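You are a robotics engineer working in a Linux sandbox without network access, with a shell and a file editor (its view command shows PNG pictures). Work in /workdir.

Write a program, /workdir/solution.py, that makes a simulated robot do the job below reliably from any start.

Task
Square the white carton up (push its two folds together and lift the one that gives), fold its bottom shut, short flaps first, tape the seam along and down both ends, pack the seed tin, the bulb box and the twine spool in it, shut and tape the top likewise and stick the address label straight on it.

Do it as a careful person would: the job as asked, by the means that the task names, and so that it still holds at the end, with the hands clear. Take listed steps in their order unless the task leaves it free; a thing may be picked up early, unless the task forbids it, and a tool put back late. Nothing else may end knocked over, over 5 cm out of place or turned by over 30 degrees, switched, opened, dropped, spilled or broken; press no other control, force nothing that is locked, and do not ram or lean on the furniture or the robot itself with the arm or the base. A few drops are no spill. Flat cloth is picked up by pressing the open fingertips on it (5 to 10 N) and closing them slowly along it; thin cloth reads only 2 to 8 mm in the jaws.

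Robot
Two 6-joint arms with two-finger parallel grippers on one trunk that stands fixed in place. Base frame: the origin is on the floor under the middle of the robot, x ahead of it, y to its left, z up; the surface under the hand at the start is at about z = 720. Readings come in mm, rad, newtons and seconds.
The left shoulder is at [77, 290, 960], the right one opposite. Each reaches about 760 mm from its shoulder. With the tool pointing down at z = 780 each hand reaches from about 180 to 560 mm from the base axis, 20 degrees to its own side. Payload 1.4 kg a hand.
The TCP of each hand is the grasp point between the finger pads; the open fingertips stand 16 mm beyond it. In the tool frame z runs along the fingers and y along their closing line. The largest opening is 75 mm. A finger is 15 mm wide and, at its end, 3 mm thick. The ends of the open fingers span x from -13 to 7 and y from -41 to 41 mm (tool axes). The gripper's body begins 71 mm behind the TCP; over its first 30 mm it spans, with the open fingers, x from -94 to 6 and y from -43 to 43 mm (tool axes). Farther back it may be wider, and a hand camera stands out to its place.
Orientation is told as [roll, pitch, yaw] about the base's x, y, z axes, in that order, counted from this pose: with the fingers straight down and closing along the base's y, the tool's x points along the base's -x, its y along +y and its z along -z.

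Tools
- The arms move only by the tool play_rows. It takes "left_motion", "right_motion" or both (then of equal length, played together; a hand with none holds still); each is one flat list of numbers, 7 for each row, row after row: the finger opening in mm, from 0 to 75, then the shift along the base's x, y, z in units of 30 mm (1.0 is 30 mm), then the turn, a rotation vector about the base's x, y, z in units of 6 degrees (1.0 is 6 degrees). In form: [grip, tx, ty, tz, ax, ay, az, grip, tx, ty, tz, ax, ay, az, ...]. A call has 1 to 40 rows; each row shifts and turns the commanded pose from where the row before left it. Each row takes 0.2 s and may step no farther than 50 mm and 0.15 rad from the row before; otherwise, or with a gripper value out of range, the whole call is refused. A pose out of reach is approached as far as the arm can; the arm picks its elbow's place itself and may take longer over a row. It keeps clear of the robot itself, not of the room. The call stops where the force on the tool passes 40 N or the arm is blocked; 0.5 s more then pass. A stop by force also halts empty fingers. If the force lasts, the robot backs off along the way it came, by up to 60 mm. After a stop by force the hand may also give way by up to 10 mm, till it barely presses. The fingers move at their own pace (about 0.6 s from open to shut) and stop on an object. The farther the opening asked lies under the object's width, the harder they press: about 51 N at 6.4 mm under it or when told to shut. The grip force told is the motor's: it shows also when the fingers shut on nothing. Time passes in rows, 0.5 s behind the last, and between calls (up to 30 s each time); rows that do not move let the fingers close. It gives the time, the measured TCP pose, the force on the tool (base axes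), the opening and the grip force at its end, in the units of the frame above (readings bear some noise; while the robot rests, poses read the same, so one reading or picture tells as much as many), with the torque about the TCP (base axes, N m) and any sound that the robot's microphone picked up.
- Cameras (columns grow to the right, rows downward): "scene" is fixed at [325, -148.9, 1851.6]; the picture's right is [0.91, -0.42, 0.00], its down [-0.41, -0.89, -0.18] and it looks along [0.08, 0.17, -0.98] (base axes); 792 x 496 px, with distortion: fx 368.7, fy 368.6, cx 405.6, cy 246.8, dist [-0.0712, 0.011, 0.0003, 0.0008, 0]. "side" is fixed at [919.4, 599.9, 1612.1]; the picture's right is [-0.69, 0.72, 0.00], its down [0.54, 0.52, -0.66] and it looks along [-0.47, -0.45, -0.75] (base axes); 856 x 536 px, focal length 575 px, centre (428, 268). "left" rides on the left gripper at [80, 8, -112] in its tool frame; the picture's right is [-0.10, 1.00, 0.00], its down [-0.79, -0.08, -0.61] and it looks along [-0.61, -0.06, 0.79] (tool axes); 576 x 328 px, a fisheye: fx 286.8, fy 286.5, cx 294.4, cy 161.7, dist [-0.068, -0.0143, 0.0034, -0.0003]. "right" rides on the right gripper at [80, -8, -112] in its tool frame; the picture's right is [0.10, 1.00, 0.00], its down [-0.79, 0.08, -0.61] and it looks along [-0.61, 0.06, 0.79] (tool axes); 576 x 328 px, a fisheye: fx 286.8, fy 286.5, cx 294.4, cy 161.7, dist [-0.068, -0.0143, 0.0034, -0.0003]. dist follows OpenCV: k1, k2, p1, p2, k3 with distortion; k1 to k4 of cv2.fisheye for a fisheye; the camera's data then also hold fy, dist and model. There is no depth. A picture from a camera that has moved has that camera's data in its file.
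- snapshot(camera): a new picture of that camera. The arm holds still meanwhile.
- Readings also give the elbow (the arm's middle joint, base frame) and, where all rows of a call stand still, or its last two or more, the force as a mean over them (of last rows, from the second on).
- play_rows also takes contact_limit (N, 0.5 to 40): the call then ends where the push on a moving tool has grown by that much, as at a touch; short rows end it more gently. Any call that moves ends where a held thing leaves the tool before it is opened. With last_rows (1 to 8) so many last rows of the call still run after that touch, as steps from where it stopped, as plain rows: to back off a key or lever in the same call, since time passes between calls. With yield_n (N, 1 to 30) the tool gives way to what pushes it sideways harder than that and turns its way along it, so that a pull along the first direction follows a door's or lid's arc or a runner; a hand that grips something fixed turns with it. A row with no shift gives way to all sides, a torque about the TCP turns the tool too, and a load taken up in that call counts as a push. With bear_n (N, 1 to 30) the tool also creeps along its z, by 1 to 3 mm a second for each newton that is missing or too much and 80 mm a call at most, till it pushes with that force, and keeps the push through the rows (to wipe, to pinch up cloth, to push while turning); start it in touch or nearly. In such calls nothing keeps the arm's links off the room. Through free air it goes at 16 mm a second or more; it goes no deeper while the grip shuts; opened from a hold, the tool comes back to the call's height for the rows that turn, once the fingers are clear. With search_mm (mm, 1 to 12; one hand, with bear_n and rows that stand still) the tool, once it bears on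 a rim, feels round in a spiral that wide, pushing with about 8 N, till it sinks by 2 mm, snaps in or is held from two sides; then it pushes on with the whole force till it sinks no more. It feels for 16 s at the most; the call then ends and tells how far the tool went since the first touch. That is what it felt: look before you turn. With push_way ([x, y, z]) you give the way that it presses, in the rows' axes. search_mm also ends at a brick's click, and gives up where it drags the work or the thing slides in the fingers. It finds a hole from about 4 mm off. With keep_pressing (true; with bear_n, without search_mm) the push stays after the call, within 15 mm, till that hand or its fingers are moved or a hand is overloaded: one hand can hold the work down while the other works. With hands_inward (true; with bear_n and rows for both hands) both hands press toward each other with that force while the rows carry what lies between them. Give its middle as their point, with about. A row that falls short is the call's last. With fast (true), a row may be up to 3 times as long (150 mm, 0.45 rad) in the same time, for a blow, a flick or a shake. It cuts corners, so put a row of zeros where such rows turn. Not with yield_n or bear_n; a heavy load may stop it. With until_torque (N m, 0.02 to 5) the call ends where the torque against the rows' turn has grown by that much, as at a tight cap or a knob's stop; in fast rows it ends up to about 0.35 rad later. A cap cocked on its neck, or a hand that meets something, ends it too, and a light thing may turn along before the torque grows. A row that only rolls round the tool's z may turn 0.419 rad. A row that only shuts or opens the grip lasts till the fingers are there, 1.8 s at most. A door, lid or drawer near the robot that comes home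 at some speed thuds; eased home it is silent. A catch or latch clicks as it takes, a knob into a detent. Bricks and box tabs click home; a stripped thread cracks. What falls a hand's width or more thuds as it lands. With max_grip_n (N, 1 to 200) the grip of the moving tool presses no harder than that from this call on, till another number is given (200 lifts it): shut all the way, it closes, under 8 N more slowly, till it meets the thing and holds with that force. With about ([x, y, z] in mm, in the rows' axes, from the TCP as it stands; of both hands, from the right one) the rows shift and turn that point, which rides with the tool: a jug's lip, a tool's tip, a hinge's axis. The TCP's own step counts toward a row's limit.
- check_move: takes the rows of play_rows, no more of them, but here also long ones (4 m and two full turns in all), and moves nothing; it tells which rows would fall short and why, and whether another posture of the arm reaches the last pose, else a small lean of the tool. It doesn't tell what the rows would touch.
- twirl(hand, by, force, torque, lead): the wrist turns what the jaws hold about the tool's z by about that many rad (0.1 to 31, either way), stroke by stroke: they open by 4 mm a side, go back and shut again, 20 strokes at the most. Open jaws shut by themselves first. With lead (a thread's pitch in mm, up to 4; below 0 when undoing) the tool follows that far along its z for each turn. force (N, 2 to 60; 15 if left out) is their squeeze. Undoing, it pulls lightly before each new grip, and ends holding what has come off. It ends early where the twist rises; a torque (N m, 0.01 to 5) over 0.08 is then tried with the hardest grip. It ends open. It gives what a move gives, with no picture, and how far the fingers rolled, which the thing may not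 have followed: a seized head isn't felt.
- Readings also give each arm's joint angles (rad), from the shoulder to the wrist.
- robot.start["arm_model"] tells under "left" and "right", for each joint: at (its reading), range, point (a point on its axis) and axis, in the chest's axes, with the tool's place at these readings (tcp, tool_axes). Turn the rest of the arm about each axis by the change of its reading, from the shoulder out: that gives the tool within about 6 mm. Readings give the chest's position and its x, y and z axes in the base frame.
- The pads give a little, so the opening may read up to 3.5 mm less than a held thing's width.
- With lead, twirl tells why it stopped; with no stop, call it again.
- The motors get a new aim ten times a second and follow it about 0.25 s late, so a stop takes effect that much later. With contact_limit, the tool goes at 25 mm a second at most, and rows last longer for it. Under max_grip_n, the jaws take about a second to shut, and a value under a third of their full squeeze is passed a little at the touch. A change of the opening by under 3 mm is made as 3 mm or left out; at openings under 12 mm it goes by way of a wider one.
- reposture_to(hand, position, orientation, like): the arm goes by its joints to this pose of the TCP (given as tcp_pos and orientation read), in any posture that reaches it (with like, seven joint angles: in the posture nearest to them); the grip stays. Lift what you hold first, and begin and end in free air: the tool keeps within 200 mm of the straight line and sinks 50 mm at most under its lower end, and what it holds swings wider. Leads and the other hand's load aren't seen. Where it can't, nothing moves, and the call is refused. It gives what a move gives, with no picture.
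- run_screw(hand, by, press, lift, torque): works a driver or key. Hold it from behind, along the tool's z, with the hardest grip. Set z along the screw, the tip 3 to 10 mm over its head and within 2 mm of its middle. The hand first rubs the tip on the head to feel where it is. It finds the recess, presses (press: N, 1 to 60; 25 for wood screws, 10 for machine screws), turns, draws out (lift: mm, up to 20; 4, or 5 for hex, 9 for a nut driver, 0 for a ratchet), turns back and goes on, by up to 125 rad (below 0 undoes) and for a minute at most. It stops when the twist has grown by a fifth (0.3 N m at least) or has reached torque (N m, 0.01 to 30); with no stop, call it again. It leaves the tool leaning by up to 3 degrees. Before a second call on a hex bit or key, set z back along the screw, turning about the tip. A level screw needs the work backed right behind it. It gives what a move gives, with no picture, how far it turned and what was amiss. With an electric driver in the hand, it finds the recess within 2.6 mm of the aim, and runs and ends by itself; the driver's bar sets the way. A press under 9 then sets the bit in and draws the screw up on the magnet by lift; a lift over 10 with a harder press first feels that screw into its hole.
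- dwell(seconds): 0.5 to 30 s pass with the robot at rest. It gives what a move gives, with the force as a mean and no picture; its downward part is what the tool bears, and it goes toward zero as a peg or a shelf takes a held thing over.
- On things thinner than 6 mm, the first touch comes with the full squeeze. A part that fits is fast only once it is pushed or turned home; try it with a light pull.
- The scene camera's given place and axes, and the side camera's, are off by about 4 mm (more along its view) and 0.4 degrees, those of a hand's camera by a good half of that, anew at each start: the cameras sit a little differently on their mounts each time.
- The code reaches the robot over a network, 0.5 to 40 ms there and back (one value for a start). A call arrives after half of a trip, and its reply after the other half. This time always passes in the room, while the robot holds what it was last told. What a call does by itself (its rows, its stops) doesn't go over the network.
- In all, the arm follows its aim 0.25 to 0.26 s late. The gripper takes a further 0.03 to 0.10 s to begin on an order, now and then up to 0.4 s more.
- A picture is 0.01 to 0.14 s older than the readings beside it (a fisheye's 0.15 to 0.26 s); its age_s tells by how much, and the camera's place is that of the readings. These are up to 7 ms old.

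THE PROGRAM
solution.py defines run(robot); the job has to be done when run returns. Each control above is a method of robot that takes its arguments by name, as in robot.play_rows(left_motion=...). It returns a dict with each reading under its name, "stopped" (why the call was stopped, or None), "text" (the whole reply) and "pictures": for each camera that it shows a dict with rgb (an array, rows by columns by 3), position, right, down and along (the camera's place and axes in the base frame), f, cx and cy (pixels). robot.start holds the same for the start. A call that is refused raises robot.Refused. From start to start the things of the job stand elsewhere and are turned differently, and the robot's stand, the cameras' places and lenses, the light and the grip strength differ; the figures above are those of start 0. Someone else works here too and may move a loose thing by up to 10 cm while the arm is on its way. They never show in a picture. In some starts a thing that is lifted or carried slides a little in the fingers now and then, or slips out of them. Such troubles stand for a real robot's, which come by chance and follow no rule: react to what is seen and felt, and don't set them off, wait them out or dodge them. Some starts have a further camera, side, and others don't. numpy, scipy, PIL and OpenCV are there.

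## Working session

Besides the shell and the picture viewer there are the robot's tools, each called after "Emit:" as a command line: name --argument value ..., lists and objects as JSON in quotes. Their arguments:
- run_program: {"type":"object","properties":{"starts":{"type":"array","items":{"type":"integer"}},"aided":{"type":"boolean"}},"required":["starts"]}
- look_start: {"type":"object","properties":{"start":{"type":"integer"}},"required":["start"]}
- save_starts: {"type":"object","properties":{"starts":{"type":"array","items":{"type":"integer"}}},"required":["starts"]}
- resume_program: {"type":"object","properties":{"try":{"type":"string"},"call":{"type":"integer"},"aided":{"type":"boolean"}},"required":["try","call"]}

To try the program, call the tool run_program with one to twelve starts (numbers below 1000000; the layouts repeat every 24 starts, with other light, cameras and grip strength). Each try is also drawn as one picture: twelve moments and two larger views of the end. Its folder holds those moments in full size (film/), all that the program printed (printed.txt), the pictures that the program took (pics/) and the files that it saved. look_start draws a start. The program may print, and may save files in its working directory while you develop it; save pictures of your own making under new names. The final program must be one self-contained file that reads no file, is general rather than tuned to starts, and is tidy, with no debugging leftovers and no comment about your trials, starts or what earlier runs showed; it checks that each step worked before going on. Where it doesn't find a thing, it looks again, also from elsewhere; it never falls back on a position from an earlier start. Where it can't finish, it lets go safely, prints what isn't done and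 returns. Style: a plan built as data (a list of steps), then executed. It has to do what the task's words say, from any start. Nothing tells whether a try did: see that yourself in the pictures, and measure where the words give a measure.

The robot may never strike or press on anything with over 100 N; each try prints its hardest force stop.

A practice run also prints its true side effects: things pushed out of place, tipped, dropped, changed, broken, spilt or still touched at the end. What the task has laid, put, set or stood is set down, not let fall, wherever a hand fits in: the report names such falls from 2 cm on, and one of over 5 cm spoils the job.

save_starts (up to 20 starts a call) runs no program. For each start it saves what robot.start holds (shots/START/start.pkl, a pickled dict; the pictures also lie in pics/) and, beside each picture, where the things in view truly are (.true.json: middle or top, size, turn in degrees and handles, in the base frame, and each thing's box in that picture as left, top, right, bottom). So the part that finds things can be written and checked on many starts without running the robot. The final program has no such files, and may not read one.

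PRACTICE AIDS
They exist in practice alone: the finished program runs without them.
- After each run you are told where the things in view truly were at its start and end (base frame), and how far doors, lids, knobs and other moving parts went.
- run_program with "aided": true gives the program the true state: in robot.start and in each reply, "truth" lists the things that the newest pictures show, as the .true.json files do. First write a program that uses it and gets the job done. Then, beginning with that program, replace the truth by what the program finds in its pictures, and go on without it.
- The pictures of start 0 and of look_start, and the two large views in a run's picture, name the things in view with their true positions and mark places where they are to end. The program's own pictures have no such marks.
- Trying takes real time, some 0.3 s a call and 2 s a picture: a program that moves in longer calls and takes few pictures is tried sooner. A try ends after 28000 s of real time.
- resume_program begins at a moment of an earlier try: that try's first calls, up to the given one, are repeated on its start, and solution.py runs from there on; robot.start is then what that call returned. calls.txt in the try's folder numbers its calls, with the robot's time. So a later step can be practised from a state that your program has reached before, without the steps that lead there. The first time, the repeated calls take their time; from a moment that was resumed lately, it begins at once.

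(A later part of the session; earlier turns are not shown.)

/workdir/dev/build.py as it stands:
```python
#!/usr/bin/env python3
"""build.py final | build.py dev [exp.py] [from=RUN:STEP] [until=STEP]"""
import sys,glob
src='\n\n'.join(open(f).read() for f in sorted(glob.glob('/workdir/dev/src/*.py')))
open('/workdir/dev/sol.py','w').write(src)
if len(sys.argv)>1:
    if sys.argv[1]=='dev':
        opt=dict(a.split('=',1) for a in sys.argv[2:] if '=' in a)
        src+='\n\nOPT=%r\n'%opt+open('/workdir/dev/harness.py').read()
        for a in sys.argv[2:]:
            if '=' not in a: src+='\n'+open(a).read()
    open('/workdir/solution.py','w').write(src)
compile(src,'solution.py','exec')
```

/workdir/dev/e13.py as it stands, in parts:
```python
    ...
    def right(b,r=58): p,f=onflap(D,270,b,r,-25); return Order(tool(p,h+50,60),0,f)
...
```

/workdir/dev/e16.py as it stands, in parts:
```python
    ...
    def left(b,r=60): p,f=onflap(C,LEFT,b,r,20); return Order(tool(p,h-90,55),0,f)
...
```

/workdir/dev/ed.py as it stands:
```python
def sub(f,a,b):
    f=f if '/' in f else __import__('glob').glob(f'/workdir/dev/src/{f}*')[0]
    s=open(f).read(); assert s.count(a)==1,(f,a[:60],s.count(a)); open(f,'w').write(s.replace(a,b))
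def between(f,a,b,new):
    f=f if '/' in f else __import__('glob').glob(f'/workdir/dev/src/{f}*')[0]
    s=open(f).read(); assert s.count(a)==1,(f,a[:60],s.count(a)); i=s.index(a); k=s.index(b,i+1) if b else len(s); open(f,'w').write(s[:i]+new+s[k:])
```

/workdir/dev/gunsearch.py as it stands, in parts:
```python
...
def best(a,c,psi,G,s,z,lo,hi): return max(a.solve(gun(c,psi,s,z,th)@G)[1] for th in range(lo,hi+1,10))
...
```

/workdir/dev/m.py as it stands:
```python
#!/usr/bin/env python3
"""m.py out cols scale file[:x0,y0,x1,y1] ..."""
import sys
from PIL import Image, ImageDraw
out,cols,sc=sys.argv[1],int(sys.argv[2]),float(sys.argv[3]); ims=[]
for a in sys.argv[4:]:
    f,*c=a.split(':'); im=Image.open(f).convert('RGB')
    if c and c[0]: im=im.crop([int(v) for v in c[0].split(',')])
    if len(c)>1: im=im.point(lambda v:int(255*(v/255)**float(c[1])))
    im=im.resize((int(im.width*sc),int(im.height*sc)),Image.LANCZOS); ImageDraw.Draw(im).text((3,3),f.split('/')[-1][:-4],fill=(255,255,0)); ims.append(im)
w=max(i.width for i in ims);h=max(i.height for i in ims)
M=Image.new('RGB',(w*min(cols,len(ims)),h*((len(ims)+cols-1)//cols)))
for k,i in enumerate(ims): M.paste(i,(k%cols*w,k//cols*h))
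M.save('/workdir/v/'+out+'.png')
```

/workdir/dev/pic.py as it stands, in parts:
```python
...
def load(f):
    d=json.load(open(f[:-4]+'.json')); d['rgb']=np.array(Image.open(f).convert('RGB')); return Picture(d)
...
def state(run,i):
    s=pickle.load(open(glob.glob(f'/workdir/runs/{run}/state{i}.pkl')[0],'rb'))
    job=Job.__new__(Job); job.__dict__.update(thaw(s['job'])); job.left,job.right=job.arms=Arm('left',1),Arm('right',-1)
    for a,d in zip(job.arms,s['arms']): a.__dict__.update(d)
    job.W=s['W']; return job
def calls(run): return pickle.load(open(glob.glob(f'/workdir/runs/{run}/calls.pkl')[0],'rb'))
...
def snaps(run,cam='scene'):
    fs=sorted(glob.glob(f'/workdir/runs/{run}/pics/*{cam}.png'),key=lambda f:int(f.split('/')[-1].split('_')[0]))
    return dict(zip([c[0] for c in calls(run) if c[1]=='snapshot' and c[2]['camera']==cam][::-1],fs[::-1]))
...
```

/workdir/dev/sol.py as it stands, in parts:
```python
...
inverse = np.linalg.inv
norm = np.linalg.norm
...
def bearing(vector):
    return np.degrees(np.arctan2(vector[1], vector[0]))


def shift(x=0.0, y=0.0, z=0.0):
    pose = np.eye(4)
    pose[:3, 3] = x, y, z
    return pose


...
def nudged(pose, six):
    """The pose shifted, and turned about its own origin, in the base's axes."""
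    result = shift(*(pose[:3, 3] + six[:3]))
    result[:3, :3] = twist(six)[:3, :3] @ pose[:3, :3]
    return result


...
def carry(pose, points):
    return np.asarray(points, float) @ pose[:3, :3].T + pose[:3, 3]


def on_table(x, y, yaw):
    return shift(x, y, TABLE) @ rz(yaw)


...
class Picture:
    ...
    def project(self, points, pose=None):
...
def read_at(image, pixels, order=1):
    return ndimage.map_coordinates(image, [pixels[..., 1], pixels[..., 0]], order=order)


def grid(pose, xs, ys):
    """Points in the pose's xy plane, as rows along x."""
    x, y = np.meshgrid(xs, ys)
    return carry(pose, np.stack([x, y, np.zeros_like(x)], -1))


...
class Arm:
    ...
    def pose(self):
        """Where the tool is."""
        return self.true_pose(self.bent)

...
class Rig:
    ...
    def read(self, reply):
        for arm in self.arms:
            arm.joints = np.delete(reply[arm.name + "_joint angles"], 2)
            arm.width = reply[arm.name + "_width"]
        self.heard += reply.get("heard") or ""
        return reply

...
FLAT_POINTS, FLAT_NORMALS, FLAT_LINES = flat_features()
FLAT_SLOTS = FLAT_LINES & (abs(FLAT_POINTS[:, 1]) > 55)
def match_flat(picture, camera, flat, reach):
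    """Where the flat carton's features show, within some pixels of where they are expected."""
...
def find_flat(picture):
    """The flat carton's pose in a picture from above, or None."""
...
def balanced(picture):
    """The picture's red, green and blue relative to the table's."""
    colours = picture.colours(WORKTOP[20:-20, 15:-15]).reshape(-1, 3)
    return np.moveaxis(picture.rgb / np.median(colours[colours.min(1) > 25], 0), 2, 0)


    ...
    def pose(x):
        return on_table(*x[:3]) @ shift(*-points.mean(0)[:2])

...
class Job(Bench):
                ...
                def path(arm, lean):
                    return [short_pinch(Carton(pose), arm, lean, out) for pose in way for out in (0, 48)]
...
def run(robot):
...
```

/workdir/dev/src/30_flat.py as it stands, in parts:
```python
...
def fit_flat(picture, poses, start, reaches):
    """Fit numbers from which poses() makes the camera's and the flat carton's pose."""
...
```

```bash
cd /workdir/dev && python3 -c "
from ed import *
sub('35','''        if distances.min() * scale < 13 and scale < 1.6 * scales.min() and 900 < len(pixels) * scale ** 2 < 24000:''','''        sharp = scale < 1.8 or not picture.fisheye
        if sharp and distances.min() * scale < 13 and 900 < len(pixels) * scale ** 2 < 24000:''')
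"; grep -n fisheye src/10_camera.py; ./lg 097_start105 6; ./lg 097_start111 7 8; cat pic.py
```

```text
11:        self.fisheye = data.get("model") == "fisheye"
22:        if self.fisheye:
[87] == 6
[105] == 7
[106] flat
[108] touch 0.8
[125] flat
[125] TROUBLE the carton did not open ['square_up:1530']
[128] flat
[131] STOP stopped in row 4 (left hand): the force on the tool passed its limit at 40 N (the readings are from after the stop)
[133] TROUBLE stopped in row 4 (left hand): the force on the tool passed its limit at 40 N (the readings ['square_up:1508', 'place_flat:1480', 'slide:1458', 'move:588']
[147] flat
[150] TROUBLE the right hand cannot reach [572 85 758] ['square_up:1508', 'place_flat:1480', 'slide:1458', 'move:574', 'stages:600', '<genexpr>:600', 'follow:508', 'leg:488']
[166] TROUBLE the carton is not to be seen ['square_up:1504', 'see_lying:1147', 'search:1139']
[175] EXC Failed(Failed('the carton is not to be seen')) ['attempt:1983']
[109] == 7
[110] flat
[112] touch -0.2
[128] STOP stopped in row 17 (left hand): the force on the tool passed its limit at 40 N (the readings are from after the stop)
[130] TROUBLE stopped in row 17 (left hand): the force on the tool passed its limit at 40 N (the reading ['square_up:1522', 'move:588']
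[140] [554 175] 82.4 c 88 [0 0 0 0] [61] | [512 184 798] y-98.0
[141] == 8
import sys,json,glob,pickle; sys.path.insert(0,'/workdir/dev')
from sol import *
from PIL import Image
def load(f):
    d=json.load(open(f[:-4]+'.json')); d['rgb']=np.array(Image.open(f).convert('RGB')); return Picture(d)
def scenes(run): return sorted(glob.glob(f'/workdir/runs/{run}/pics/*scene.png'),key=lambda f:int(f.split('/')[-1].split('_')[0]))
def crop(p,ctr,r=66,k=3):
    u,v=p.project(np.array(ctr,float)).astype(int); im=cv2.resize(p.rgb[v-r:v+r,u-r:u+r],None,fx=k,fy=k,interpolation=cv2.INTER_CUBIC)
    return im,(lambda P:(p.project(P)-[u-r,v-r]+.5)*k-.5)
def sheet(ims,cols=4,out='a'):
    ims=list(ims); ims+=[ims[0]*0]*(-len(ims)%cols); Image.fromarray(np.vstack([np.hstack(ims[i:i+cols]) for i in range(0,len(ims),cols)])).save(f'/workdir/v/{out}.png')
def overlay(p,c,txt='',r=70,k=2.6):
    im,px=crop(p,c.pose[:3,3],r,k); P=c.panels()
    for i,b in enumerate(P):
        q=rim(b)[:,0]; q=q[in_sight(q,p.pose[:3,3],P[:i]+P[i+1:])]
        for u in px(q): cv2.circle(im,tuple(np.int32(u*16)),20,(255,0,0) if i<4 else (0,90,255),-1,cv2.LINE_AA,4)
    cv2.putText(im,txt,(2,12),0,.42,(255,255,0)); return im
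def thaw(v):
    if isinstance(v,tuple) and v and isinstance(v[0],str) and v[0][0]=='@': return globals()[v[0][1:]](*v[1])
    if isinstance(v,dict): return {k:thaw(x) for k,x in v.items()}
    return [thaw(x) for x in v] if isinstance(v,list) else v
def state(run,i):
    s=pickle.load(open(glob.glob(f'/workdir/runs/{run}/state{i}.pkl')[0],'rb'))
    job=Job.__new__(Job); job.__dict__.update(thaw(s['job'])); job.left,job.right=job.arms=Arm('left',1),Arm('right',-1)
    for a,d in zip(job.arms,s['arms']): a.__dict__.update(d)
    job.W=s['W']; return job
def calls(run): return pickle.load(open(glob.glob(f'/workdir/runs/{run}/calls.pkl')[0],'rb'))
def hand_pics(run,job):
    """(n, arm, Picture, bent) for every hand picture of a run"""
    fs=sorted([f for f in glob.glob(f'/workdir/runs/{run}/pics/*.png') if f.endswith(('left.png','right.png')) and not f.split('/')[-1].startswith('000')],key=lambda f:int(f.split('/')[-1].split('_')[0]))
    out=[]
    for n,name,k,r in calls(run):
        if name!='snapshot': last=r
        elif k['camera'] in('left','right'):
            a=getattr(job,k['camera']); a.joints=np.delete(last[a.name+'_joint angles'],2); a.way=np.zeros(6); out.append([n,a,None,a.bent,last[a.name+'_width']])
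    for o,f in zip(out[::-1],fs[::-1]): o[2]=load(f); o[2].pose=o[1].camera_pose(o[3])
    return out
np.set_printoptions(precision=1,suppress=True,linewidth=200)
def snaps(run,cam='scene'):
    fs=sorted(glob.glob(f'/workdir/runs/{run}/pics/*{cam}.png'),key=lambda f:int(f.split('/')[-1].split('_')[0]))
    return dict(zip([c[0] for c in calls(run) if c[1]=='snapshot' and c[2]['camera']==cam][::-1],fs[::-1]))
def commands(run,side):
    """{n:(commanded joints, actual joints)}"""
    a=Arm(side,1 if side=='left' else -1); out={}; sent=None
    for n,name,k,r in calls(run):
        if name=='reposture_to' and k['hand']==side: sent=a.links(np.delete(k['like'],2))[6]
        if name=='play_rows' and side+'_motion' in k:
            for row in np.reshape(k[side+'_motion'],(-1,7)): sent=nudged(sent,row[1:]*[30,30,30,6,6,6])
        if name!='snapshot' and sent is not None: out[n]=(a.solve(sent)[0],np.delete(r[side+'_joint angles'],2))
    return out
def fits(run): return {f['n']:{**f,'guesses':thaw(f['guesses']),'found':thaw(f['found'])} for f in pickle.load(open(f'/workdir/runs/{run}/fits.pkl','rb'))}
```

```bash
cd /workdir/dev && cat src/40_carton.py; ls ../runs/097_start105 ../runs/097_start105/v
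```

```text
# ---------------------------------------------------------------- the opened carton

# Search grids: the steps of shift, turn, shear and flap angle, and how many of each to either side.
COARSE_GRIDS = ((8, 4, 0, 0), (17, 11, 0, 0)), ((7, 4, 0, 8), (10, 7, 0, 11))
FINE_GRIDS = ((2.5, 1.5, 3, 3), (3, 2, 2, 30)), ((1.5, 1, 2, 2), (2, 1, 2, 4)), ((0.7, 0.4, 0.7, 1), (2, 2, 1, 2))


def tape_mask(picture):
    r, g, b = balanced(picture)
    return ndimage.binary_opening((r > 1.9 * b) & (g > 1.35 * b) & (r > 0.25), np.ones((2, 2)))


def taped(picture, face, stretch):
    """The share of a stretch of a face's x axis that is under tape, which is redder than the card beside it."""
    red, _, blue = np.moveaxis(picture.colours(grid(face, stretch, (-7, 0, 7, -55, 55))) + 8.0, 2, 0)
    return (red[:3] / blue[:3] > 1.25 * np.median(red[3:] / blue[3:])).mean()


def covered(picture, balls):
    """The pixels that some balls hide."""
    mask = np.zeros(picture.grey.shape, np.uint8)
    radii = (balls[:, 3] + 9) * picture.focal[0] / norm(balls[:, :3] - picture.pose[:3, 3], axis=1)
    for pixel, radius in zip(picture.project(balls[:, :3]).astype(int).tolist(), radii):
        cv2.circle(mask, pixel, int(radius + 1), 1, -1)
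    return mask > 0


def edge_maps(picture, hidden):
    """How much each pixel speaks for (above 0) or against an edge, in twelve directions; then for a brown cut edge.

    Beside that, how much more it speaks against one by looking like the bare table.
    """
    red, _, blue = np.moveaxis(np.log(picture.rgb.astype(np.float32) + 25), 2, 0)
    unknown = hidden | ndimage.binary_dilation(ndimage.binary_erosion(tape_mask(picture)), iterations=4)
    u, v = np.meshgrid(np.arange(-6, 7), np.arange(-6, 7))
    edges, cuts = [], []
    for angle in range(0, 180, 15):
        along, across = (u * cos(angle) + v * sin(angle)) / 2.5, v * cos(angle) - u * sin(angle)
        bell = np.exp(-(along ** 2 + across ** 2) / 2)
        step, line = (bell * (np.average(shape, weights=bell) - shape) / bell.sum() for shape in (across, across ** 2))
        edges.append(np.hypot(cv2.filter2D(blue, -1, step), cv2.filter2D(blue, -1, line)) / 0.06)
        cuts.append(cv2.filter2D(red - blue, -1, line).clip(0) / 0.035)
    strength = np.float32(edges + cuts)
    bare = ~ndimage.binary_fill_holes(ndimage.maximum_filter(balanced(picture).mean(0), 3) > 1.15)
    doubt = np.float32([bare] * 12 + [0 * bare] * 12) * 0.7 / (1 + (2 * strength) ** 2)
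    return (strength / (strength + 1) - 0.22) * ~unknown, doubt * ~unknown


def rim(panel):
    """Points round a panel: each with the next 1 mm along the edge and, on a flap, one 1 mm out of the cut."""
    _, y, z = panel.half
    is_flap = 2 * z < FLAP + 1
    corners = np.array([(0, y, -z), (0, y, z), (0, -y, z), (0, -y, -z), (0, y, -z)])[:5 - is_flap]
    return carry(panel.pose, np.vstack([
        np.linspace(a, b, int(norm(b - a) / 12) + 2)[1:-1, None] + [0 * X, unit(b - a), is_flap * np.cross(unit(b - a), X)]
        for a, b in zip(corners, corners[1:])]))


def in_sight(points, eye, panels):
    """Which points no panel hides from the eye."""
    seen = np.ones(len(points), bool)
    for panel in panels:
        start, end = carry(inverse(panel.pose), points), carry(inverse(panel.pose), eye)
        crossing = start + (end - start) * (start[:, :1] / (start[:, :1] - end[0]))
        seen &= (start[:, 0] * np.sign(end[0]) > -1) | (abs(crossing) > panel.half).any(1)
    return seen


def carton_edges(picture, carton, angles, searching):
    """The edge points in sight, which of them show a cut, and their weights for the body and each flap's angles."""
    panels, eye = carton.panels(), picture.pose[:3, 3]
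    parts = list(enumerate(panels))[4:] + [(i, carton.flap_panel(i, a)) for i in range(4) for a in angles[i]]
    rims = [rim(panel) for _, panel in parts]
    rims = [r[in_sight(r[:, 0], eye, panels[:i] + panels[i + 1:])] for (i, _), r in zip(parts, rims)]
    rims[:8] = [np.vstack(rims[:8])]
    points, body = np.vstack(rims), len(rims[0])
    pixels = picture.project(points[:, 0])
    along = picture.project(points[:, 1]) - pixels
    # Edges that fall on the body's in the picture add little.
    crowd = (np.exp(-cdist(pixels, pixels[:body]) ** 2 / 8) * (unit(along) @ unit(along[:body]).T) ** 4).sum(1)
    crowd[body:] = 1 + 4 * searching * crowd[body:]
    facing = ((points[:, 2] - points[:, 0]) * unit(eye - points[:, 0])).sum(1).clip(0.3) - 0.3
    weights = np.repeat(np.eye(len(rims)), [len(r) for r in rims], 0) * norm(along, axis=1, keepdims=True)
    weights = np.vstack([weights * ((1 - facing) / crowd)[:, None], 3 * (weights * facing[:, None])[facing > 0]])
    return (np.vstack([points, points[facing > 0]]), np.arange(len(weights)) >= len(points),
            np.float32(weights / norm(along, axis=1).max()))


def fit_carton(picture, maps, carton, expected, steps, counts):
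    """The best-matching carton on a grid of shifts, turns and shears, each flap at its best angle; and its score."""
    shifts, turns, shears, swings = (step * np.arange(-count, count + 1) for step, count in zip(steps, counts))
    shifts = np.array([(x, y, 0) for x in shifts for y in shifts])
    maps = ndimage.maximum_filter(maps, (1, 3, 3)) if steps[0] > 4 else maps
    angles = [np.unique([SHUT] if angle == SHUT else np.clip(angle + swings, -4, 89)) for angle in carton.flaps[:4]]
    best = (-np.inf,)
    for shear in shears:
        sheared = carton.sheared(carton.corner + shear)
        edges, cut, weights = carton_edges(picture, sheared, angles, swings.max() > 20)
        for turn in turns:
            pose = nudged(sheared.pose, np.array([0, 0, 0, 0, 0, turn]))
            points = carry(pose @ inverse(sheared.pose), edges)
            direction = np.round(bearing(np.diff(picture.project(points), axis=1)[:, 0].T) / 15) % 12
            pixels = picture.project(points[:, 0] + shifts[:, None]).clip(0, np.array(maps.shape[:0:-1]) - 1)
            pixels[..., 1] += (direction + 12 * cut) * maps.shape[1]
            scores = cv2.remap(maps.reshape(-1, maps.shape[2]), np.float32(pixels), None, cv2.INTER_LINEAR) @ weights
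            body, *flaps = np.split(scores, np.cumsum([1, *map(len, angles[:3])]), 1)
            flaps = [score - np.minimum(abs(a - usual) / 16, 2) for score, a, usual in zip(flaps, angles, expected.flaps)]
            total = body[:, 0] + sum(score.max(1) for score in flaps) - abs(sheared.corner - expected.corner) / 8
            at = total.argmax()
            if total[at] > best[0]:
                found = sheared.folded({i: float(angles[i][flaps[i][at].argmax()]) for i in range(4)})
                best = total[at], found._replace(pose=shift(*shifts[at]) @ pose)
    return best


def find_carton(picture, guesses, balls):
    """The carton in a picture from above, starting from guesses at it; or None. The balls may hide parts of it."""
    maps, doubt = edge_maps(picture, covered(picture, balls))
    fits = []
    for guess, coarse in product(guesses, COARSE_GRIDS):
        carton = fit_carton(picture, maps - doubt, guess, guess, *coarse)[1]
        fits.append((*fit_carton(picture, maps - doubt, carton, guess, *FINE_GRIDS[0]), guess))
    score, carton, guess = max(fits, key=lambda fit: fit[0])
    for fine in FINE_GRIDS[1:]:
        score, carton = fit_carton(picture, maps, carton, guess, *fine)
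    return carton if score > (15 if carton.flaps[LEFT] == SHUT else 32) else None


def lying_carton(flat, corner):
    return Carton(flat @ shift(-75, 0, 1.5) @ rx(90) @ rz(180 + corner) @ shift(-WIDTH / 2) @ rz(-corner), corner)


def find_lying(picture, before, balls):
    """The flat carton's pose and None; or, if it is open to some degree, its pose if flat and the carton; or None."""
    flat = find_flat(picture)
    if flat is not None:
        return flat, None
    carton = find_carton(picture, [lying_carton(before, corner) for corner in (79, 58, 38, 18)], balls)
    if carton is None:
        return None
    return on_table(*carton.wall(LEFT)[:2, 3], bearing(-carton.pose[:, 0])) @ shift(75), carton
../runs/097_start105:
calls.pkl
calls.txt
film
film.png
fits.pkl
log.txt
pics
printed.txt
solution.py
state0.pkl
state1.pkl
state2.pkl
state3.pkl
state4.pkl
state5.pkl
state6.pkl
state7.pkl
trace.txt
v

../runs/097_start105/v:
000_trouble_scene.png
000_trouble_side.png
001_trouble_scene.png
001_trouble_side.png
002_trouble_scene.png
002_trouble_side.png
003_trouble_scene.png
003_trouble_side.png
004_exc_scene.png
004_exc_side.png
```

```bash
cd /workdir/dev && grep -n "sharp" src/35_things.py; ./tr 097_start105 104 133; python3 m.py a 2 0.8 ../runs/097_start105/v/000_trouble_scene.png ../runs/097_start105/v/000_trouble_side.png ../runs/097_start105/v/001_trouble_scene.png ../runs/097_start105/v/001_trouble_side.png
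```

```text
72:        sharp = scale < 1.8 or not picture.fisheye
73:        if sharp and distances.min() * scale < 13 and 900 < len(pixels) * scale ** 2 < 24000:
107 square_up 16 l [395 139 780] lag[0 -1 0] a1 w0 r [481 -131 801] lag[-4 -2 -1] a1 w70
108 touch 2 l [398 137 721] lag[2 0 -1] a1 w0
109 pin_down 4 l [400 136 723] lag[0 1 -3] a0 w0
110 pin_down 7 l [408 135 729] lag[1 1 0] a0 w0
112 pin_down 8 l [409 135 729] lag[0 0 0] a0 w0
114 pin_down 9 l [420 133 729] lag[2 1 0] a0 w0
115 pin_down 11 l [417 133 723] lag[5 1 1] a1 w0
116 square_up 18 r [474 -132 718] lag[3 1 3] a1 w70
117 square_up 19 l [416 133 722] lag[7 1 2] a2 w0 r [474 -116 720] lag[5 -2 1] a1 w70
119 square_up 21 r [524 141 825] lag[-9 1 -20] a3 w70
120 square_up 23 r [494 -9 855] lag[1 -1 3] a1 w70
121 square_up 24 l [383 136 791] lag[-3 4 -1] a1 w0 r [494 -15 928] lag[-1 -2 -2] a0 w70
122 square_up 27 l [210 555 1000] lag[1 -2 0] a1 w0 r [215 -520 993] lag[0 0 -1] a0 w70
130 slide 7 l [541 293 809] lag[-6 -26 -11] a4 w0 r [572 35 808] lag[-22 36 -13] a6 w0
```

View /workdir/v/a.png

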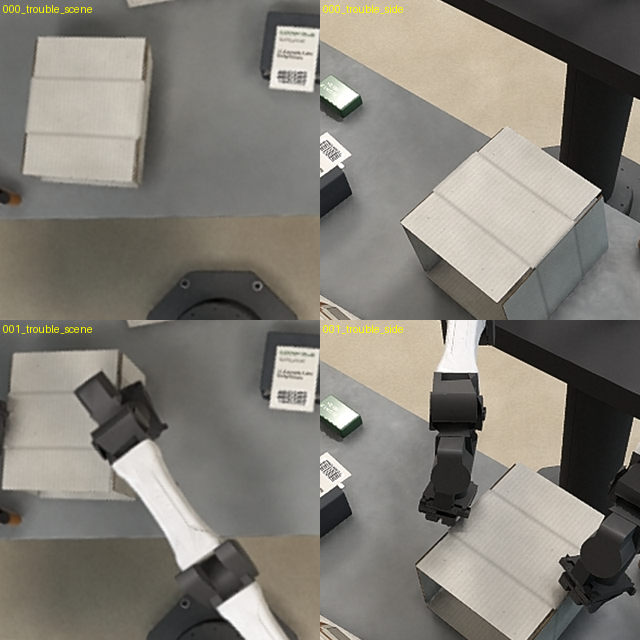

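```bash
cd /workdir/dev && sed -n 1,85p src/30_flat.py; cat d16.py
```

```text
# ---------------------------------------------------------------- the flat carton, and calibration on it
# Its frame: x from the fold that stays on the table to the fold that gives, y toward the top flaps.

def flat_features():
    """Points on the flat carton's outline and dark lines: place, outward normal, is it a line."""
    lines = [((-180, -42), (-180, 42), -X, 0), ((180.3, -45), (180.3, 45), X, 0), ((-31, -40), (-31, 40), X, 1)]
    for s in (1, -1):
        lines += [((-172, s * 122.6), (-38, s * 122.6), s * Y, 0), ((-24, s * 126.7), (172, s * 126.7), s * Y, 0),
                  ((-176.9, s * 54), (-176.9, s * 118), -X, 0), ((177, s * 56), (177, s * 122), X, 0),
                  ((-31.1, s * 56), (-31.1, s * 118), X, 1),
                  ((-170, s * 46.8), (-40, s * 46.8), Y, 1), ((-20, s * 50.7), (170, s * 50.7), Y, 1)]
    rows = []
    for start, end, normal, dark in lines:
        for x, y in np.linspace(start, end, int(norm(np.subtract(end, start)) / 7)):
            rows.append([x, y, np.interp(x, [-180, -30], [7, 12.3]), *normal, dark])
    rows = np.array(rows)
    return rows[:, :3], rows[:, 3:6], rows[:, 6] > 0


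FLAT_POINTS, FLAT_NORMALS, FLAT_LINES = flat_features()
FLAT_SLOTS = FLAT_LINES & (abs(FLAT_POINTS[:, 1]) > 55)


def match_flat(picture, camera, flat, reach):
    """Where the flat carton's features show, within some pixels of where they are expected."""
    points, outward = carry(flat, FLAT_POINTS), FLAT_NORMALS @ flat[:3, :3].T
    values, pixels, normals, usable = picture.profiles(points, np.cross(outward, Z), outward, reach + 3, camera)
    strength = np.where(FLAT_LINES[:, None], (values[:, 24:] + values[:, :-24]) / 2 - values[:, 12:-12],
                        values[:, 10:-14] - values[:, 14:-10])
    best = strength.argmax(1)
    found = usable & (strength.max(1) > 2.5) & (best > 0) & (best < strength.shape[1] - 1)
    if reach > 6 or not picture.fisheye:
        found &= ~FLAT_LINES | FLAT_SLOTS
    else:   # a cut edge that faces the camera shows its thickness
        found &= FLAT_LINES | (((camera[:3, 3] - points) * outward).sum(1) < 0) | (FLAT_NORMALS[:, 1] != 0)
    return FLAT_POINTS[found], pixels[np.arange(len(best)), best + 12][found], normals[found]


def fit_flat(picture, poses, start, reaches):
    """Fit numbers from which poses() makes the camera's and the flat carton's pose."""
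    for reach in reaches:
        points, pixels, normals = match_flat(picture, *poses(start), reach)

        def misfit(x):
            camera, flat = poses(x)
            return np.r_[((picture.project(carry(flat, points), camera) - pixels) * normals).sum(1),
                         (x - start) * reach / 300]
        fit = least_squares(misfit, start, loss="cauchy", f_scale=reach / 6, max_nfev=15)
        start = fit.x
    return fit, int((abs(fit.fun[:-len(start)]) < 0.8).sum())


def find_flat(picture):
    """The flat carton's pose in a picture from above, or None."""
    xs, ys = np.arange(50, 900, 4.0), np.arange(-520, 520, 4.0)
    view = picture.colours(grid(shift(z=TABLE + 10), xs, ys)).min(2).astype(np.float32)
    view = cv2.GaussianBlur(np.log(view + 20), (0, 0), 0.8)
    slopes = [cv2.Sobel(view, -1, *order) / 8 for order in ((1, 0), (0, 1))]
    damping = np.hypot(*slopes) + 0.04
    layers = [slope / damping for slope in slopes] + [np.clip(4 * (cv2.medianBlur(view, 5) - view), 0, 0.5)]
    best = (-np.inf,)
    for yaw in range(-180, 180, 2):
        cells = np.round(carry(rz(yaw), FLAT_POINTS)[:, :2] / 4).astype(int) + 56
        weights = np.c_[-carry(rz(yaw), FLAT_NORMALS)[:, :2] * ~FLAT_LINES[:, None], 3 * FLAT_SLOTS]
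        score = 0
        for layer, weight in zip(layers, weights.T):
            kernel = np.zeros((113, 113), np.float32)
            np.add.at(kernel, (cells[:, 1], cells[:, 0]), weight)
            score = score + cv2.filter2D(layer, -1, kernel)
        row, column = np.unravel_index(score.argmax(), score.shape)
        best = max(best, (score.max(), xs[column], ys[row], yaw))
    fit, count = fit_flat(picture, lambda x: (picture.pose, on_table(*x)), np.array(best[1:]), (5, 3, 2))
    return on_table(*fit.x) if count > 90 else None


def locate_camera(picture, flat):
    """A hand camera's true pose from its view of the flat carton, and the weight of each direction; or None."""
    best = (0, None)
    for lean in [(0, 0)] + [(x, y) for x in (-4, 0, 4) for y in (-4, 0, 4) if x or y]:
        fit, count = fit_flat(picture, lambda x: (nudged(picture.pose, x), flat), np.array([0, 0, 0, *lean, 0.0]),
                              (28, 20, 12, 8, 5, 3, 2))
        if count > best[0]:
            best = count, fit
        if count > 150:
            break
from pic import *
from lay import layout
from multiprocessing import Pool
def one(s):
    L=layout(s); d=pickle.load(open(f'/workdir/shots/{s}/start.pkl','rb')); p=Picture(d['pictures']['scene']); out=[]
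    T={TIN:L['tin'],BULBS:L['bulb'],SPOOL:L['spool'],GUN:L['gun']@shift(141,-50),LABEL:L['label']@rz(90)}
    class R: start=d
    b=Bench(R); m=covered(p,b.shapes()); hid=lambda t,n:read_at(m,p.project(carry(t,outline(n))),0).mean()
    for n,t in T.items():
        f=find_thing(p,n)
        out.append(f"{n[:4]} {'-%.1f'%hid(t,n) if f is None else round(norm((f-t)[:2,3]))}{'' if p.shows(carry(t,outline(n))) else ' OFF'}")
    l0=layout(s%24)
    return f"{s} cam {p.pose[:3,3].round()} {bearing(p.pose[:,0]):.0f} f{p.focal[0]:.0f} {p.grey.shape} {' '.join(out)} dlay {norm((l0['label']-L['label'])[:2,3]):.0f}"
print(*Pool(2).map(one,[4,5,6,19]+list(range(100,120))),sep='\n')
```

```bash
cd /workdir/dev && python3 build.py && cat > d18.py <<'EOF'
from pic import *
import sol,re,os
from multiprocessing import Pool
def stats(p):
    got=[]
    of=sol.fit_flat
    def ff(*a):
        r=of(*a); got.append(r); return r
    sol.fit_flat=ff; sol.find_flat(p); sol.fit_flat=of
    fit,count=got[0]; flat=on_table(*fit.x)
    b=balanced(p).mean(0)
    ins=read_at(b,p.project(grid(flat@shift(z=10),range(-170,171,10),range(-115,116,10))))
    return count,(ins>1.15).mean(),fit.x
def one(run):
    log=open(f'/workdir/runs/{run}/log.txt').read()
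    st={int(b):int(a) for a,b in re.findall(r'\[(\d+) \d+s\] == step (\d+)',log)}
    s=snaps(run); out=[]
    for n in sorted(s):
        if st.get(6,9999)<=n<=st.get(8,st.get(7,0)+25):
            c,f,x=stats(load(s[n])); out.append(f"{'*' if n>st[7]+3 else ''}{c}/{f:.2f}")
    return run[-8:]+' '+' '.join(out)
runs=[os.path.basename(r) for r in sorted(glob.glob('/workdir/runs/094_*')+glob.glob('/workdir/runs/097_*'))]
print(len(FLAT_POINTS),(~FLAT_LINES|FLAT_SLOTS).sum())
print(*Pool(2).map(one,runs),sep='\n')
EOF
OMP_NUM_THREADS=1 python3 d18.py
```

```text
271 170
_start24 168/0.97 161/0.98 161/0.98 *41/0.05
_start25 151/0.97 154/0.98 154/0.98 *67/0.85
_start27 151/0.98 151/0.98 154/0.98 *61/0.79
_start33 169/0.96 169/0.98 168/0.98 169/0.98 *53/0.67
_start37 154/0.98 161/0.97 161/0.97 *165/0.97 *165/0.97 *165/0.96 *56/0.87
_start38 153/0.98 150/0.98 150/0.98 *72/0.86
_start39 
_start40 144/0.96 152/0.98 152/0.98 *66/0.87
_start41 166/0.98 166/0.98 168/0.98 *83/0.50
_start42 154/0.98 150/0.98 151/0.98 149/0.98 *47/0.80
_start43 153/0.98 166/0.98 166/0.98 *64/0.83
_start47 141/0.98 147/0.98 148/0.98 *50/0.83
start100 
start102 
start104 144/0.98 141/0.98 142/0.98 *57/0.83
start105 154/0.96 151/0.97 151/0.98 149/0.98 *93/0.82 *98/0.82 *98/0.82 *100/0.82
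start106 120/0.97 132/0.98 149/0.98 142/0.98 132/0.98 129/0.98 *49/0.85
start108 167/0.97 169/0.98 169/0.98 169/0.98 *58/0.96
start109 155/0.98 161/0.98 161/0.98 160/0.98 *77/0.92
start111 153/0.97 151/0.98 154/0.98 157/0.98 *71/0.70 *47/0.83
start115 158/0.98 144/0.98 151/0.98 *15/0.00
start117 152/0.98 150/0.98 147/0.98 146/0.98 *56/0.37
start118 153/0.98 156/0.98 154/0.98 *61/0.83
_start25 150/0.97 151/0.98 151/0.98 *66/0.85
```

```bash
cd /workdir/dev && python3 - <<'EOF'
s=open('d18.py').read()
s=s.replace("    return count,(ins>1.15).mean(),fit.x","""    P,px,nr=match_flat(p,p.pose,flat,2); ok=abs(((p.project(carry(flat,P))-px)*nr).sum(1))<0.8; P=P[ok]
    G=lambda Q:np.array([(Q[:,0]<-175).sum(),(Q[:,0]>175).sum(),(Q[:,1]<-122.3).sum(),(Q[:,1]>122.3).sum(),((abs(Q[:,0]+31.1)<.05)).sum()])
    return count,''.join(str(min(9,int(10*v))) for v in G(P)/G(FLAT_POINTS)),fit.x""").replace("{f:.2f}","{f}").replace("st.get(6,9999)<=n<=","(n<4 or st.get(6,9999)<=n) and n<=").replace("n>st[7]+3","n>st.get(7,999)+3")
open('d18.py','w').write(s)
EOF
OMP_NUM_THREADS=1 python3 d18.py
```

```text
271 170
_start24 168/99999 168/99999 161/99899 161/99899 *41/61210
_start25 151/99699 151/99699 154/99699 154/99699 *67/07181
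_start27 151/99599 151/99599 151/99599 154/99699 *61/06622
_start33 169/99999 169/99999 169/99999 168/99999 169/99999 *53/17500
_start37 160/99989 154/99989 161/99899 161/99899 *165/99899 *165/99899 *165/99899 *56/11173
_start38 153/99799 153/99699 150/99599 150/99599 *72/07285
_start39 142/79699
_start40 145/99589 144/99689 152/99699 152/99699 *66/05086
_start41 170/99999 166/99999 166/99999 168/99999 *83/64900
_start42 153/99699 154/99699 150/99599 151/99699 149/99699 *47/07500
_start43 156/99989 153/99999 166/99999 166/99999 *64/60800
_start47 138/89599 141/89599 147/99599 148/99599 *50/07052
start100 147/89999
start102 155/99699
start104 143/99599 144/89599 141/99599 142/99599 *57/15251
start105 153/99699 154/99699 151/99699 151/99699 149/99699 *93/17591 *98/17591 *98/17590 *100/17590
start106 121/39959 120/39959 132/19989 149/79899 142/99599 132/98599 129/97599 *49/05051
start108 165/99899 167/99999 169/99999 169/99999 169/99999 *58/61440
start109 156/99799 155/99799 161/99899 161/99899 160/99799 *77/34190
start111 151/99699 153/99699 151/99699 154/99699 157/99799 *71/07270 *47/05051
start115 158/99989 158/99989 144/99889 151/99889 *15/30010
start117 143/96999 152/96999 150/97999 147/96999 146/96999 *56/14700
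start118 153/99699 153/99699 156/99799 154/99699 *61/32802
_start25 151/99699 150/99699 151/99599 151/99599 *66/07181
```

```bash
cd /workdir/dev && python3 - <<'EOF'
from ed import *
sub('30','''    """Fit numbers from which poses() makes the camera's and the flat carton's pose."""''','''    """Fit numbers from which poses() makes the camera's and the flat carton's pose; also give the points that agree."""''')
sub('30','''    return fit, int((abs(fit.fun[:-len(start)]) < 0.8).sum())''','''    return fit, points[abs(fit.fun[:-len(start)]) < 0.8]''')
sub('30','''    fit, count = fit_flat(picture, lambda x: (picture.pose, on_table(*x)), np.array(best[1:]), (5, 3, 2))
    return on_table(*fit.x) if count > 90 else None''','''    fit, points = fit_flat(picture, lambda x: (picture.pose, on_table(*x)), np.array(best[1:]), (5, 3, 2))
    in_slots = (cdist(points, FLAT_POINTS[FLAT_SLOTS]) == 0).sum()
    return on_table(*fit.x) if len(points) + 2.5 * in_slots > 130 else None''')
EOF
sed -n 76,130p src/30_flat.py; ./tr 097_start111 109 141; python3 - <<'EOF'
import sys; sys.path.insert(0,'/workdir/dev')
from pic import *
import re,os
for r in sorted(glob.glob('/workdir/runs/097_*')+glob.glob('/workdir/runs/094_*')):
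    run=os.path.basename(r); tr=open(r+'/trace.txt').read()
    ns=[int(x) for x in re.findall(r'^(\d+) \d+s square_up:?\s?(?:19|21|23)\b',tr,re.M)]
    C={c[0]:c for c in calls(run)}
    print(run,[ (int(norm(C[n][3]['left_ft_force']))) for n in ns if n in C and 'left_ft_force' in C[n][3]])
EOF
```

```text
def locate_camera(picture, flat):
    """A hand camera's true pose from its view of the flat carton, and the weight of each direction; or None."""
    best = (0, None)
    for lean in [(0, 0)] + [(x, y) for x in (-4, 0, 4) for y in (-4, 0, 4) if x or y]:
        fit, count = fit_flat(picture, lambda x: (nudged(picture.pose, x), flat), np.array([0, 0, 0, *lean, 0.0]),
                              (28, 20, 12, 8, 5, 3, 2))
        if count > best[0]:
            best = count, fit
        if count > 150:
            break
    count, fit = best
    if count < 100:
        return None
    spread = inverse(fit.jac.T @ fit.jac) + np.diag([0.6, 0.6, 0.6, 0.15, 0.15, 0.15]) ** 2
    return nudged(picture.pose, fit.x), np.linalg.cholesky(inverse(spread)).T


def fingertip_pixels(arm, picture, backdrop):
    """Where the tips of the open fingers show against the brightest backdrop seen."""
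    tips = []
    for tip in ([6, -39.3, 15], [6, 39.3, 15]):
        u, v = picture.project(tip, arm.mount).astype(int)
        patch = cv2.resize(backdrop[v - 25:v + 45, u - 30:u + 30], None, fx=4, fy=4, interpolation=cv2.INTER_CUBIC)
        labels, _ = ndimage.label(patch < np.percentile(patch, [4, 60]).mean())
        rows, columns = np.nonzero(labels == np.bincount(labels[labels > 0]).argmax())
        end = rows < rows.min() + 12
        tips.append((tip, np.array([u - 30, v - 25]) + (np.array([columns[end].mean(), rows.min()]) - 1.5) / 4))
    return tips


def calibrate(arm, views, flat):
    """Fit the arm's errors to its camera's views (picture, joint angles) of the flat carton."""
    backdrop = np.max([picture.grey for picture, _ in views], 0)
    usable = ndimage.binary_erosion(backdrop > 0.55 * np.percentile(backdrop, 85), iterations=2).astype(np.uint8)
    lens = views[0][0]
    tips = fingertip_pixels(arm, lens, backdrop)
    usual = np.array([1, 1, 1, 3, 3, 3, 12, 12, 8, 2.5, 2.5, 2.5, 0.3, 0.3, 0.3])
    sights = []

    def misfit(errors):
        mount = nudged(arm.mount, errors[9:])
        return np.concatenate([errors / usual] + [(lens.project(tip, mount) - pixel) / 0.7 for tip, pixel in tips]
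                              + [weight @ difference(seen, arm.camera_pose(bent, errors))
                                 for bent, seen, weight in sights])
    for picture, bent in views:
        picture.usable, picture.pose = usable, arm.camera_pose(bent)
        found = locate_camera(picture, flat)
        if found:
            sights.append((bent, *found))
            arm.errors = least_squares(misfit, arm.errors, loss="soft_l1", f_scale=2).x
    return len(sights) >= 5 and np.median(abs(misfit(arm.errors))) < 2
111 square_up 16 l [396 162 780] lag[0 -4 0] a1 w0 r [471 -118 798] lag[0 3 2] a0 w70
112 touch 2 l [400 158 720] lag[0 0 0] a0 w0
113 pin_down 4 l [403 157 722] lag[-2 1 -2] a1 w0
114 pin_down 7 l [409 154 730] lag[0 2 -2] a1 w0
116 pin_down 8 l [407 156 726] lag[2 0 1] a0 w0
118 pin_down 8 l [411 154 728] lag[-2 2 0] a0 w0
120 pin_down 8 l [410 155 728] lag[0 1 0] a0 w0
122 pin_down 8 l [411 156 728] lag[-1 0 -1] a0 w0
123 pin_down 9 l [419 156 728] lag[3 -2 0] a0 w0
124 pin_down 11 l [416 156 722] lag[7 -2 1] a1 w0
125 square_up 18 r [469 -116 719] lag[2 3 2] a1 w70
126 square_up 19 l [413 155 721] lag[10 -1 3] a2 w0 r [467 -96 721] lag[6 -3 0] a1 w70
133 recover 8 l [421 157 724] lag[-1 -2 0] a0 w0
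134 recover 9 l [395 165 784] lag[-3 0 0] a1 w0
135 recover 8 r [522 177 853] lag[0 0 0] a0 w75
136 recover 9 r [513 129 893] lag[1 0 1] a0 w75
137 recover 13 l [212 551 1002] lag[0 -2 -2] a1 w0 r [215 -536 1002] lag[-2 -4 -3] a1 w75
094_start24 [13, 13, 15]
094_start25 [17, 19, 18]
094_start27 [16, 14, 15]
094_start33 [25, 19, 22]
094_start37 [13, 14, 14, 15, 12, 14]
094_start38 [18, 21, 19]
094_start39 []
094_start40 [15, 13, 16]
094_start41 [14, 12, 16]
094_start42 [19, 18, 18]
094_start43 [16, 12, 16]
094_start47 [19, 18, 19]
097_start100 []
097_start102 []
097_start104 [16, 18, 17]
097_start105 [20, 21, 20]
097_start106 [17, 17, 16]
097_start108 [16, 15, 16]
097_start109 [14, 16, 14]
097_start111 [19]
097_start115 [14, 14, 16]
097_start117 [16, 17, 17]
097_start118 [21, 17, 21]
097_start25 [20, 17, 20]
```

```bash
cd /workdir/dev && python3 - <<'EOF'
from ed import *
between('30','''    best = (0, None)
    for lean in''','''    spread = inverse(fit.jac''','''    best = (0, None)
    for lean in [(0, 0)] + [(x, y) for x in (-4, 0, 4) for y in (-4, 0, 4) if x or y]:
        fit, points = fit_flat(picture, lambda x: (nudged(picture.pose, x), flat), np.array([0, 0, 0, *lean, 0.0]),
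                               (28, 20, 12, 8, 5, 3, 2))
        if len(points) > best[0]:
            best = len(points), fit
        if len(points) > 150:
            break
    count, fit = best
    if count < 100:
        return None
''')
EOF
python3 build.py; python3 - <<'EOF'
import sys; sys.path.insert(0,'/workdir/dev')
from pic import *
for n,name,k,r in calls('097_start111'):
    if 125<=n<=133 and name!='snapshot':
        print(n,name,{a:len(v)//7 for a,v in k.items() if 'motion' in a},r['left_tcp_pos'],r['left_ft_force'],r['right_tcp_pos'],r['right_ft_force'],r['stopped'])
        if n in(127,128): print(np.reshape(k['right_motion'],(-1,7))[:,1:4].sum(0)*30)
EOF
python3 m.py a 2 0.9 ../runs/097_start111/v/000_trouble_scene.png ../runs/097_start111/v/000_trouble_side.png
```

```text
125 play_rows {'right_motion': 11} [409.2, 158.0, 733.5] [-8.4, 1.8, 20.4] [472.7, -87.3, 745.1] [-5.5, -3.8, 4.3] None
126 play_rows {'left_motion': 7, 'right_motion': 7} [406.4, 157.6, 731.8] [-5.0, 1.4, 18.9] [471.4, -69.0, 747.6] [-7.2, -8.5, 3.8] None
127 play_rows {'right_motion': 32} [407.3, 157.3, 732.0] [-5.8, 2.7, 19.9] [485.6, -9.5, 876.7] [-6.3, -4.1, -0.5] None
[  4.7  38.5 127.2]
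128 play_rows {'right_motion': 17} [412.8, 156.1, 734.8] [0.3, 0.0, 0.2] [520.6, 163.8, 863.8] [4.5, 3.1, -0.3] stopped in row 17 (left hand): the force on the tool passed its limit at 40 N (the readings are from after the stop); the commanded pose is now the measured one
[ 26.2 174.6 -31.1]
129 reposture_to {} [413.6, 157.0, 735.3] [-0.2, 0.6, 0.5] [519.9, 162.2, 862.7] [2.0, 1.6, -1.1] None
130 reposture_to {} [413.7, 157.0, 735.4] [0.2, 0.0, 0.9] [519.6, 162.5, 862.4] [-2.1, -1.4, 0.8] None
133 play_rows {'left_motion': 4} [414.3, 158.0, 735.3] [0.4, -0.3, -0.1] [519.5, 162.7, 862.4] [-1.3, -0.9, 0.4] None
```

View /workdir/v/a.png

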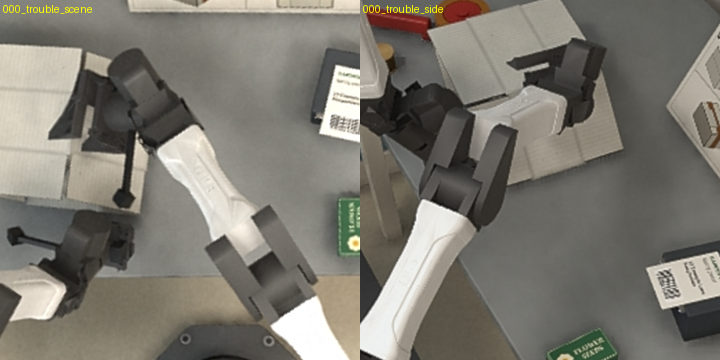

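```bash
cd /workdir/dev && ./lg 097_start106 8 11;  ./lg 097_start106 15; ls ../runs/097_start106/v
```

```text
[147] == 8
[148] [576 187] 73.5 c 77 [0 -1 -1 0] [63] | [540 212 798] y-106.0
[164] [483 19] 91.1 c 87 [0 1 -1 0] [78] | [484 21 891] y-89.0
[165] == 9
[176] [477 74] 71.1 c 87 [-3 1 2 0] [77] | [479 76 891] y-109.0
[186] [477 97] 65.2 c 86 [-4 0 2 1] [83] | [481 101 891] y-115.0
[196] [476 100] 61.2 c 86 [-3 0 2 1] [83] | [480 104 891] y-119.0
[206] [475 100] 61.0 c 83 [-4 0 3 1] [82] | [481 107 891] y-119.0
[215] TROUBLE the carton would not come to its place ['crease_short_flaps:1627', 'turn:1600']
[218] [474 102] 58.5 c 85 [-3 -1 2 1] [81] | [478 107 891] y-122.0
[233] [480 103] 61.0 c 83 [18 -2 22 -2] [82] | [487 110 891] y-119.0
[234] == 10
[250] [478 109] 60.6 c 86 [58 -1 69 -2] [83] | [482 111 891] y-119.0
[251] == 11
[395] == 15
[396] [450 132] 102.5 c 89 [90 90 90 90] [29] | [451 129 891] y-77.0
[406] taped 0.0
[407] [466 136] 103.5 c 90 [-1 0 0 3] [75] | [468 135 728] y-76.0
[408] == 16
[419] [440 -21] 40.0 c 90 [-1 -1 -1 3] [82] | [441 -23 728] y-140.0
[420] False bulb box [525 -486 740] y168.0 seed tin [438 -353 734] y-172.0 twine spool [417 449 740] y-125.0
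[421] see [439 -356] 8 | seed tin [438 -353 734] y-172.0
[439] [440 -21] 39.6 c 90 [-1 -3 -1 5] [84] | [439 -21 728] y-140.0
[439] True bulb box [525 -486 740] y168.0 seed tin [445 35 741] y-139.0 twine spool [417 449 740] y-125.0
[440] == 17
[442] False bulb box [525 -486 740] y168.0 seed tin [445 35 741] y-139.0 twine spool [417 449 740] y-125.0
[443] see [528 -490] -11 | bulb box [525 -486 740] y168.0
[461] [441 -23] 40.7 c 90 [-1 0 -1 2] [84] | [442 -25 728] y-139.0
[461] True bulb box [499 -30 747] y-139.0 seed tin [446 32 741] y-138.0 twine spool [417 449 740] y-125.0
[462] == 18
[464] False bulb box [499 -30 747] y-139.0 seed tin [446 32 741] y-138.0 twine spool [417 449 740] y-125.0
[465] see [413 452] -6 | twine spool [417 449 740] y-125.0
[483] [442 -23] 40.7 c 90 [0 -1 -1 2] [83] | [442 -25 728] y-139.0
[483] True bulb box [500 -29 747] y-141.0 seed tin [446 32 741] y-138.0 twine spool [421 -62 747] y-109.0
[484] == 19
[495] [473 111] 56.0 c 90 [-1 0 1 2] [80] | [475 109 728] y-124.0
[500] TROUBLE a flap jams ['crease_short_flaps:1630', 'roll_flap:1620']
[507] [473 96] 55.1 c 90 [-3 0 1 2] [81] | [475 95 728] y-125.0
[512] TROUBLE a flap jams ['crease_short_flaps:1630', 'roll_flap:1620']
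[519] [469 84] 53.6 c 90 [-3 0 1 2] [80] | [471 83 728] y-126.0
[529] [472 108] 56.1 c 90 [-2 0 2 2] [80] | [474 107 728] y-124.0
[534] TROUBLE a flap jams ['crease_short_flaps:1630', 'roll_flap:1620']
[541] [471 95] 55.0 c 90 [-4 0 2 2] [80] | [474 95 728] y-125.0
[546] TROUBLE a flap jams ['crease_short_flaps:1630', 'roll_flap:1620']
[552] EXC Failed(Failed('a flap jams')) ['attempt:1983']
000_trouble_scene.png
000_trouble_side.png
001_trouble_scene.png
001_trouble_side.png
002_trouble_scene.png
002_trouble_side.png
003_trouble_scene.png
003_trouble_side.png
004_trouble_scene.png
004_trouble_side.png
005_exc_scene.png
005_exc_side.png
```

```bash
cd /workdir/dev && ./tr 097_start106 186 206; ./tr 097_start106 494 512; python3 - <<'EOF'
from pic import *
j=state('097_start106',19)
for n in ('flat_goal','folding','flipping','packing'): p=getattr(j,n); print(n,p[:2,3],bearing(p[:,0]))
print({k:(v[:2,3],round(bearing(v[:,0]))) for k,v in j.things.items()})
print(j.left.errors,j.right.errors,sep='\n')
EOF
python3 m.py a 2 0.9 ../runs/097_start106/v/001_trouble_scene.png ../runs/097_start106/v/001_trouble_side.png; ls ../runs | grep -E "start(10|34|58|82|106)$"
```

```text
187 grip_short_flaps 1 l [499 204 983] lag[1 1 6] a1 w40 r [395 17 975] lag[2 3 3] a1 w40
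188 grip_short_flaps 2 l [512 196 939] lag[3 2 4] a1 w40 r [426 7 941] lag[0 -3 2] a1 w40
189 grip_short_flaps 3 l [512 197 938] lag[3 0 5] a1 w3 r [425 2 943] lag[1 2 0] a1 w3
190 turn 18 l [520 200 950] lag[0 0 -1] a1 w3 r [419 12 951] lag[-6 4 -2] a1 w3
191 release_short_flaps 3 l [520 198 943] lag[1 1 0] a0 w3 r [417 11 947] lag[-4 5 -4] a1 w3
192 release_short_flaps 4 l [510 211 989] lag[-3 -3 0] a1 w50 r [384 28 981] lag[0 4 -4] a1 w50
193 release_short_flaps 6 l [212 527 994] lag[1 2 2] a1 w50 r [211 -537 990] lag[-1 -3 2] a1 w50
197 grip_short_flaps 1 l [505 209 986] lag[2 -3 2] a1 w40 r [389 30 972] lag[-4 2 -1] a1 w40
198 grip_short_flaps 2 l [517 197 938] lag[4 1 5] a1 w40 r [418 14 941] lag[0 -3 2] a1 w40
199 grip_short_flaps 3 l [518 198 935] lag[3 0 8] a1 w3 r [416 10 943] lag[2 1 0] a1 w3
200 turn 18 l [525 199 951] lag[-2 0 -2] a1 w3 r [416 14 952] lag[-5 4 -3] a1 w3
201 release_short_flaps 3 l [522 199 944] lag[1 0 -1] a0 w3 r [414 14 944] lag[-4 4 -1] a1 w3
202 release_short_flaps 4 l [510 210 991] lag[-1 -2 -3] a1 w50 r [379 32 973] lag[-2 7 -2] a1 w50
203 release_short_flaps 6 l [212 528 995] lag[0 1 1] a1 w50 r [209 -541 993] lag[1 1 0] a1 w50
496 roll_flap 8 l [514 208 903] lag[2 4 1] a1 w40
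497 roll_flap 9 l [540 198 859] lag[2 -4 0] a0 w40
498 roll_flap 10 l [542 196 860] lag[0 -2 -1] a0 w2
499 roll_flap 13 l [535 171 873] lag[-5 5 -19] a5 w14
500 roll_flap 15 l [516 216 907] lag[0 -3 -2] a1 w40
503 recover 8 l [515 215 906] lag[2 0 0] a0 w60
504 recover 9 l [495 233 969] lag[-5 0 -3] a1 w60
505 recover 13 l [214 528 998] lag[-2 1 -2] a1 w60
508 roll_flap 8 l [518 203 905] lag[0 -4 -1] a1 w40
509 roll_flap 9 l [543 181 859] lag[0 -2 1] a0 w40
510 roll_flap 10 l [547 179 861] lag[-4 0 -2] a1 w2
511 roll_flap 13 l [535 155 876] lag[-5 6 -22] a6 w13
512 roll_flap 15 l [522 198 908] lag[-3 1 -4] a1 w40
flat_goal [530. 110.] -112.5
folding [471.6 107.9] 55.99999999999999
flipping [445.2 125.2] 108.0
packing [440. -25.] 40.0
{'label': (array([ 488.3, -213. ]), -9), 'feeder': (array([ 514. , -217.2]), -9), 'tape gun': (array([592.2, 433.7]), -30)}
[ -0.8  -1.1   0.1  -0.4  -1.9  -3.2  -1.3 -10.4  -2.2   1.4  -0.4   3.6  -0.2   0.   -0.1]
[-0.6 -1.3  0.4  1.   0.1 -1.7  4.  -4.5 -3.4 -2.1  0.2  1.8  0.  -0.   0.1]
081_start10
083_start10
085_start10
087_start10
091_start10
097_start106
```

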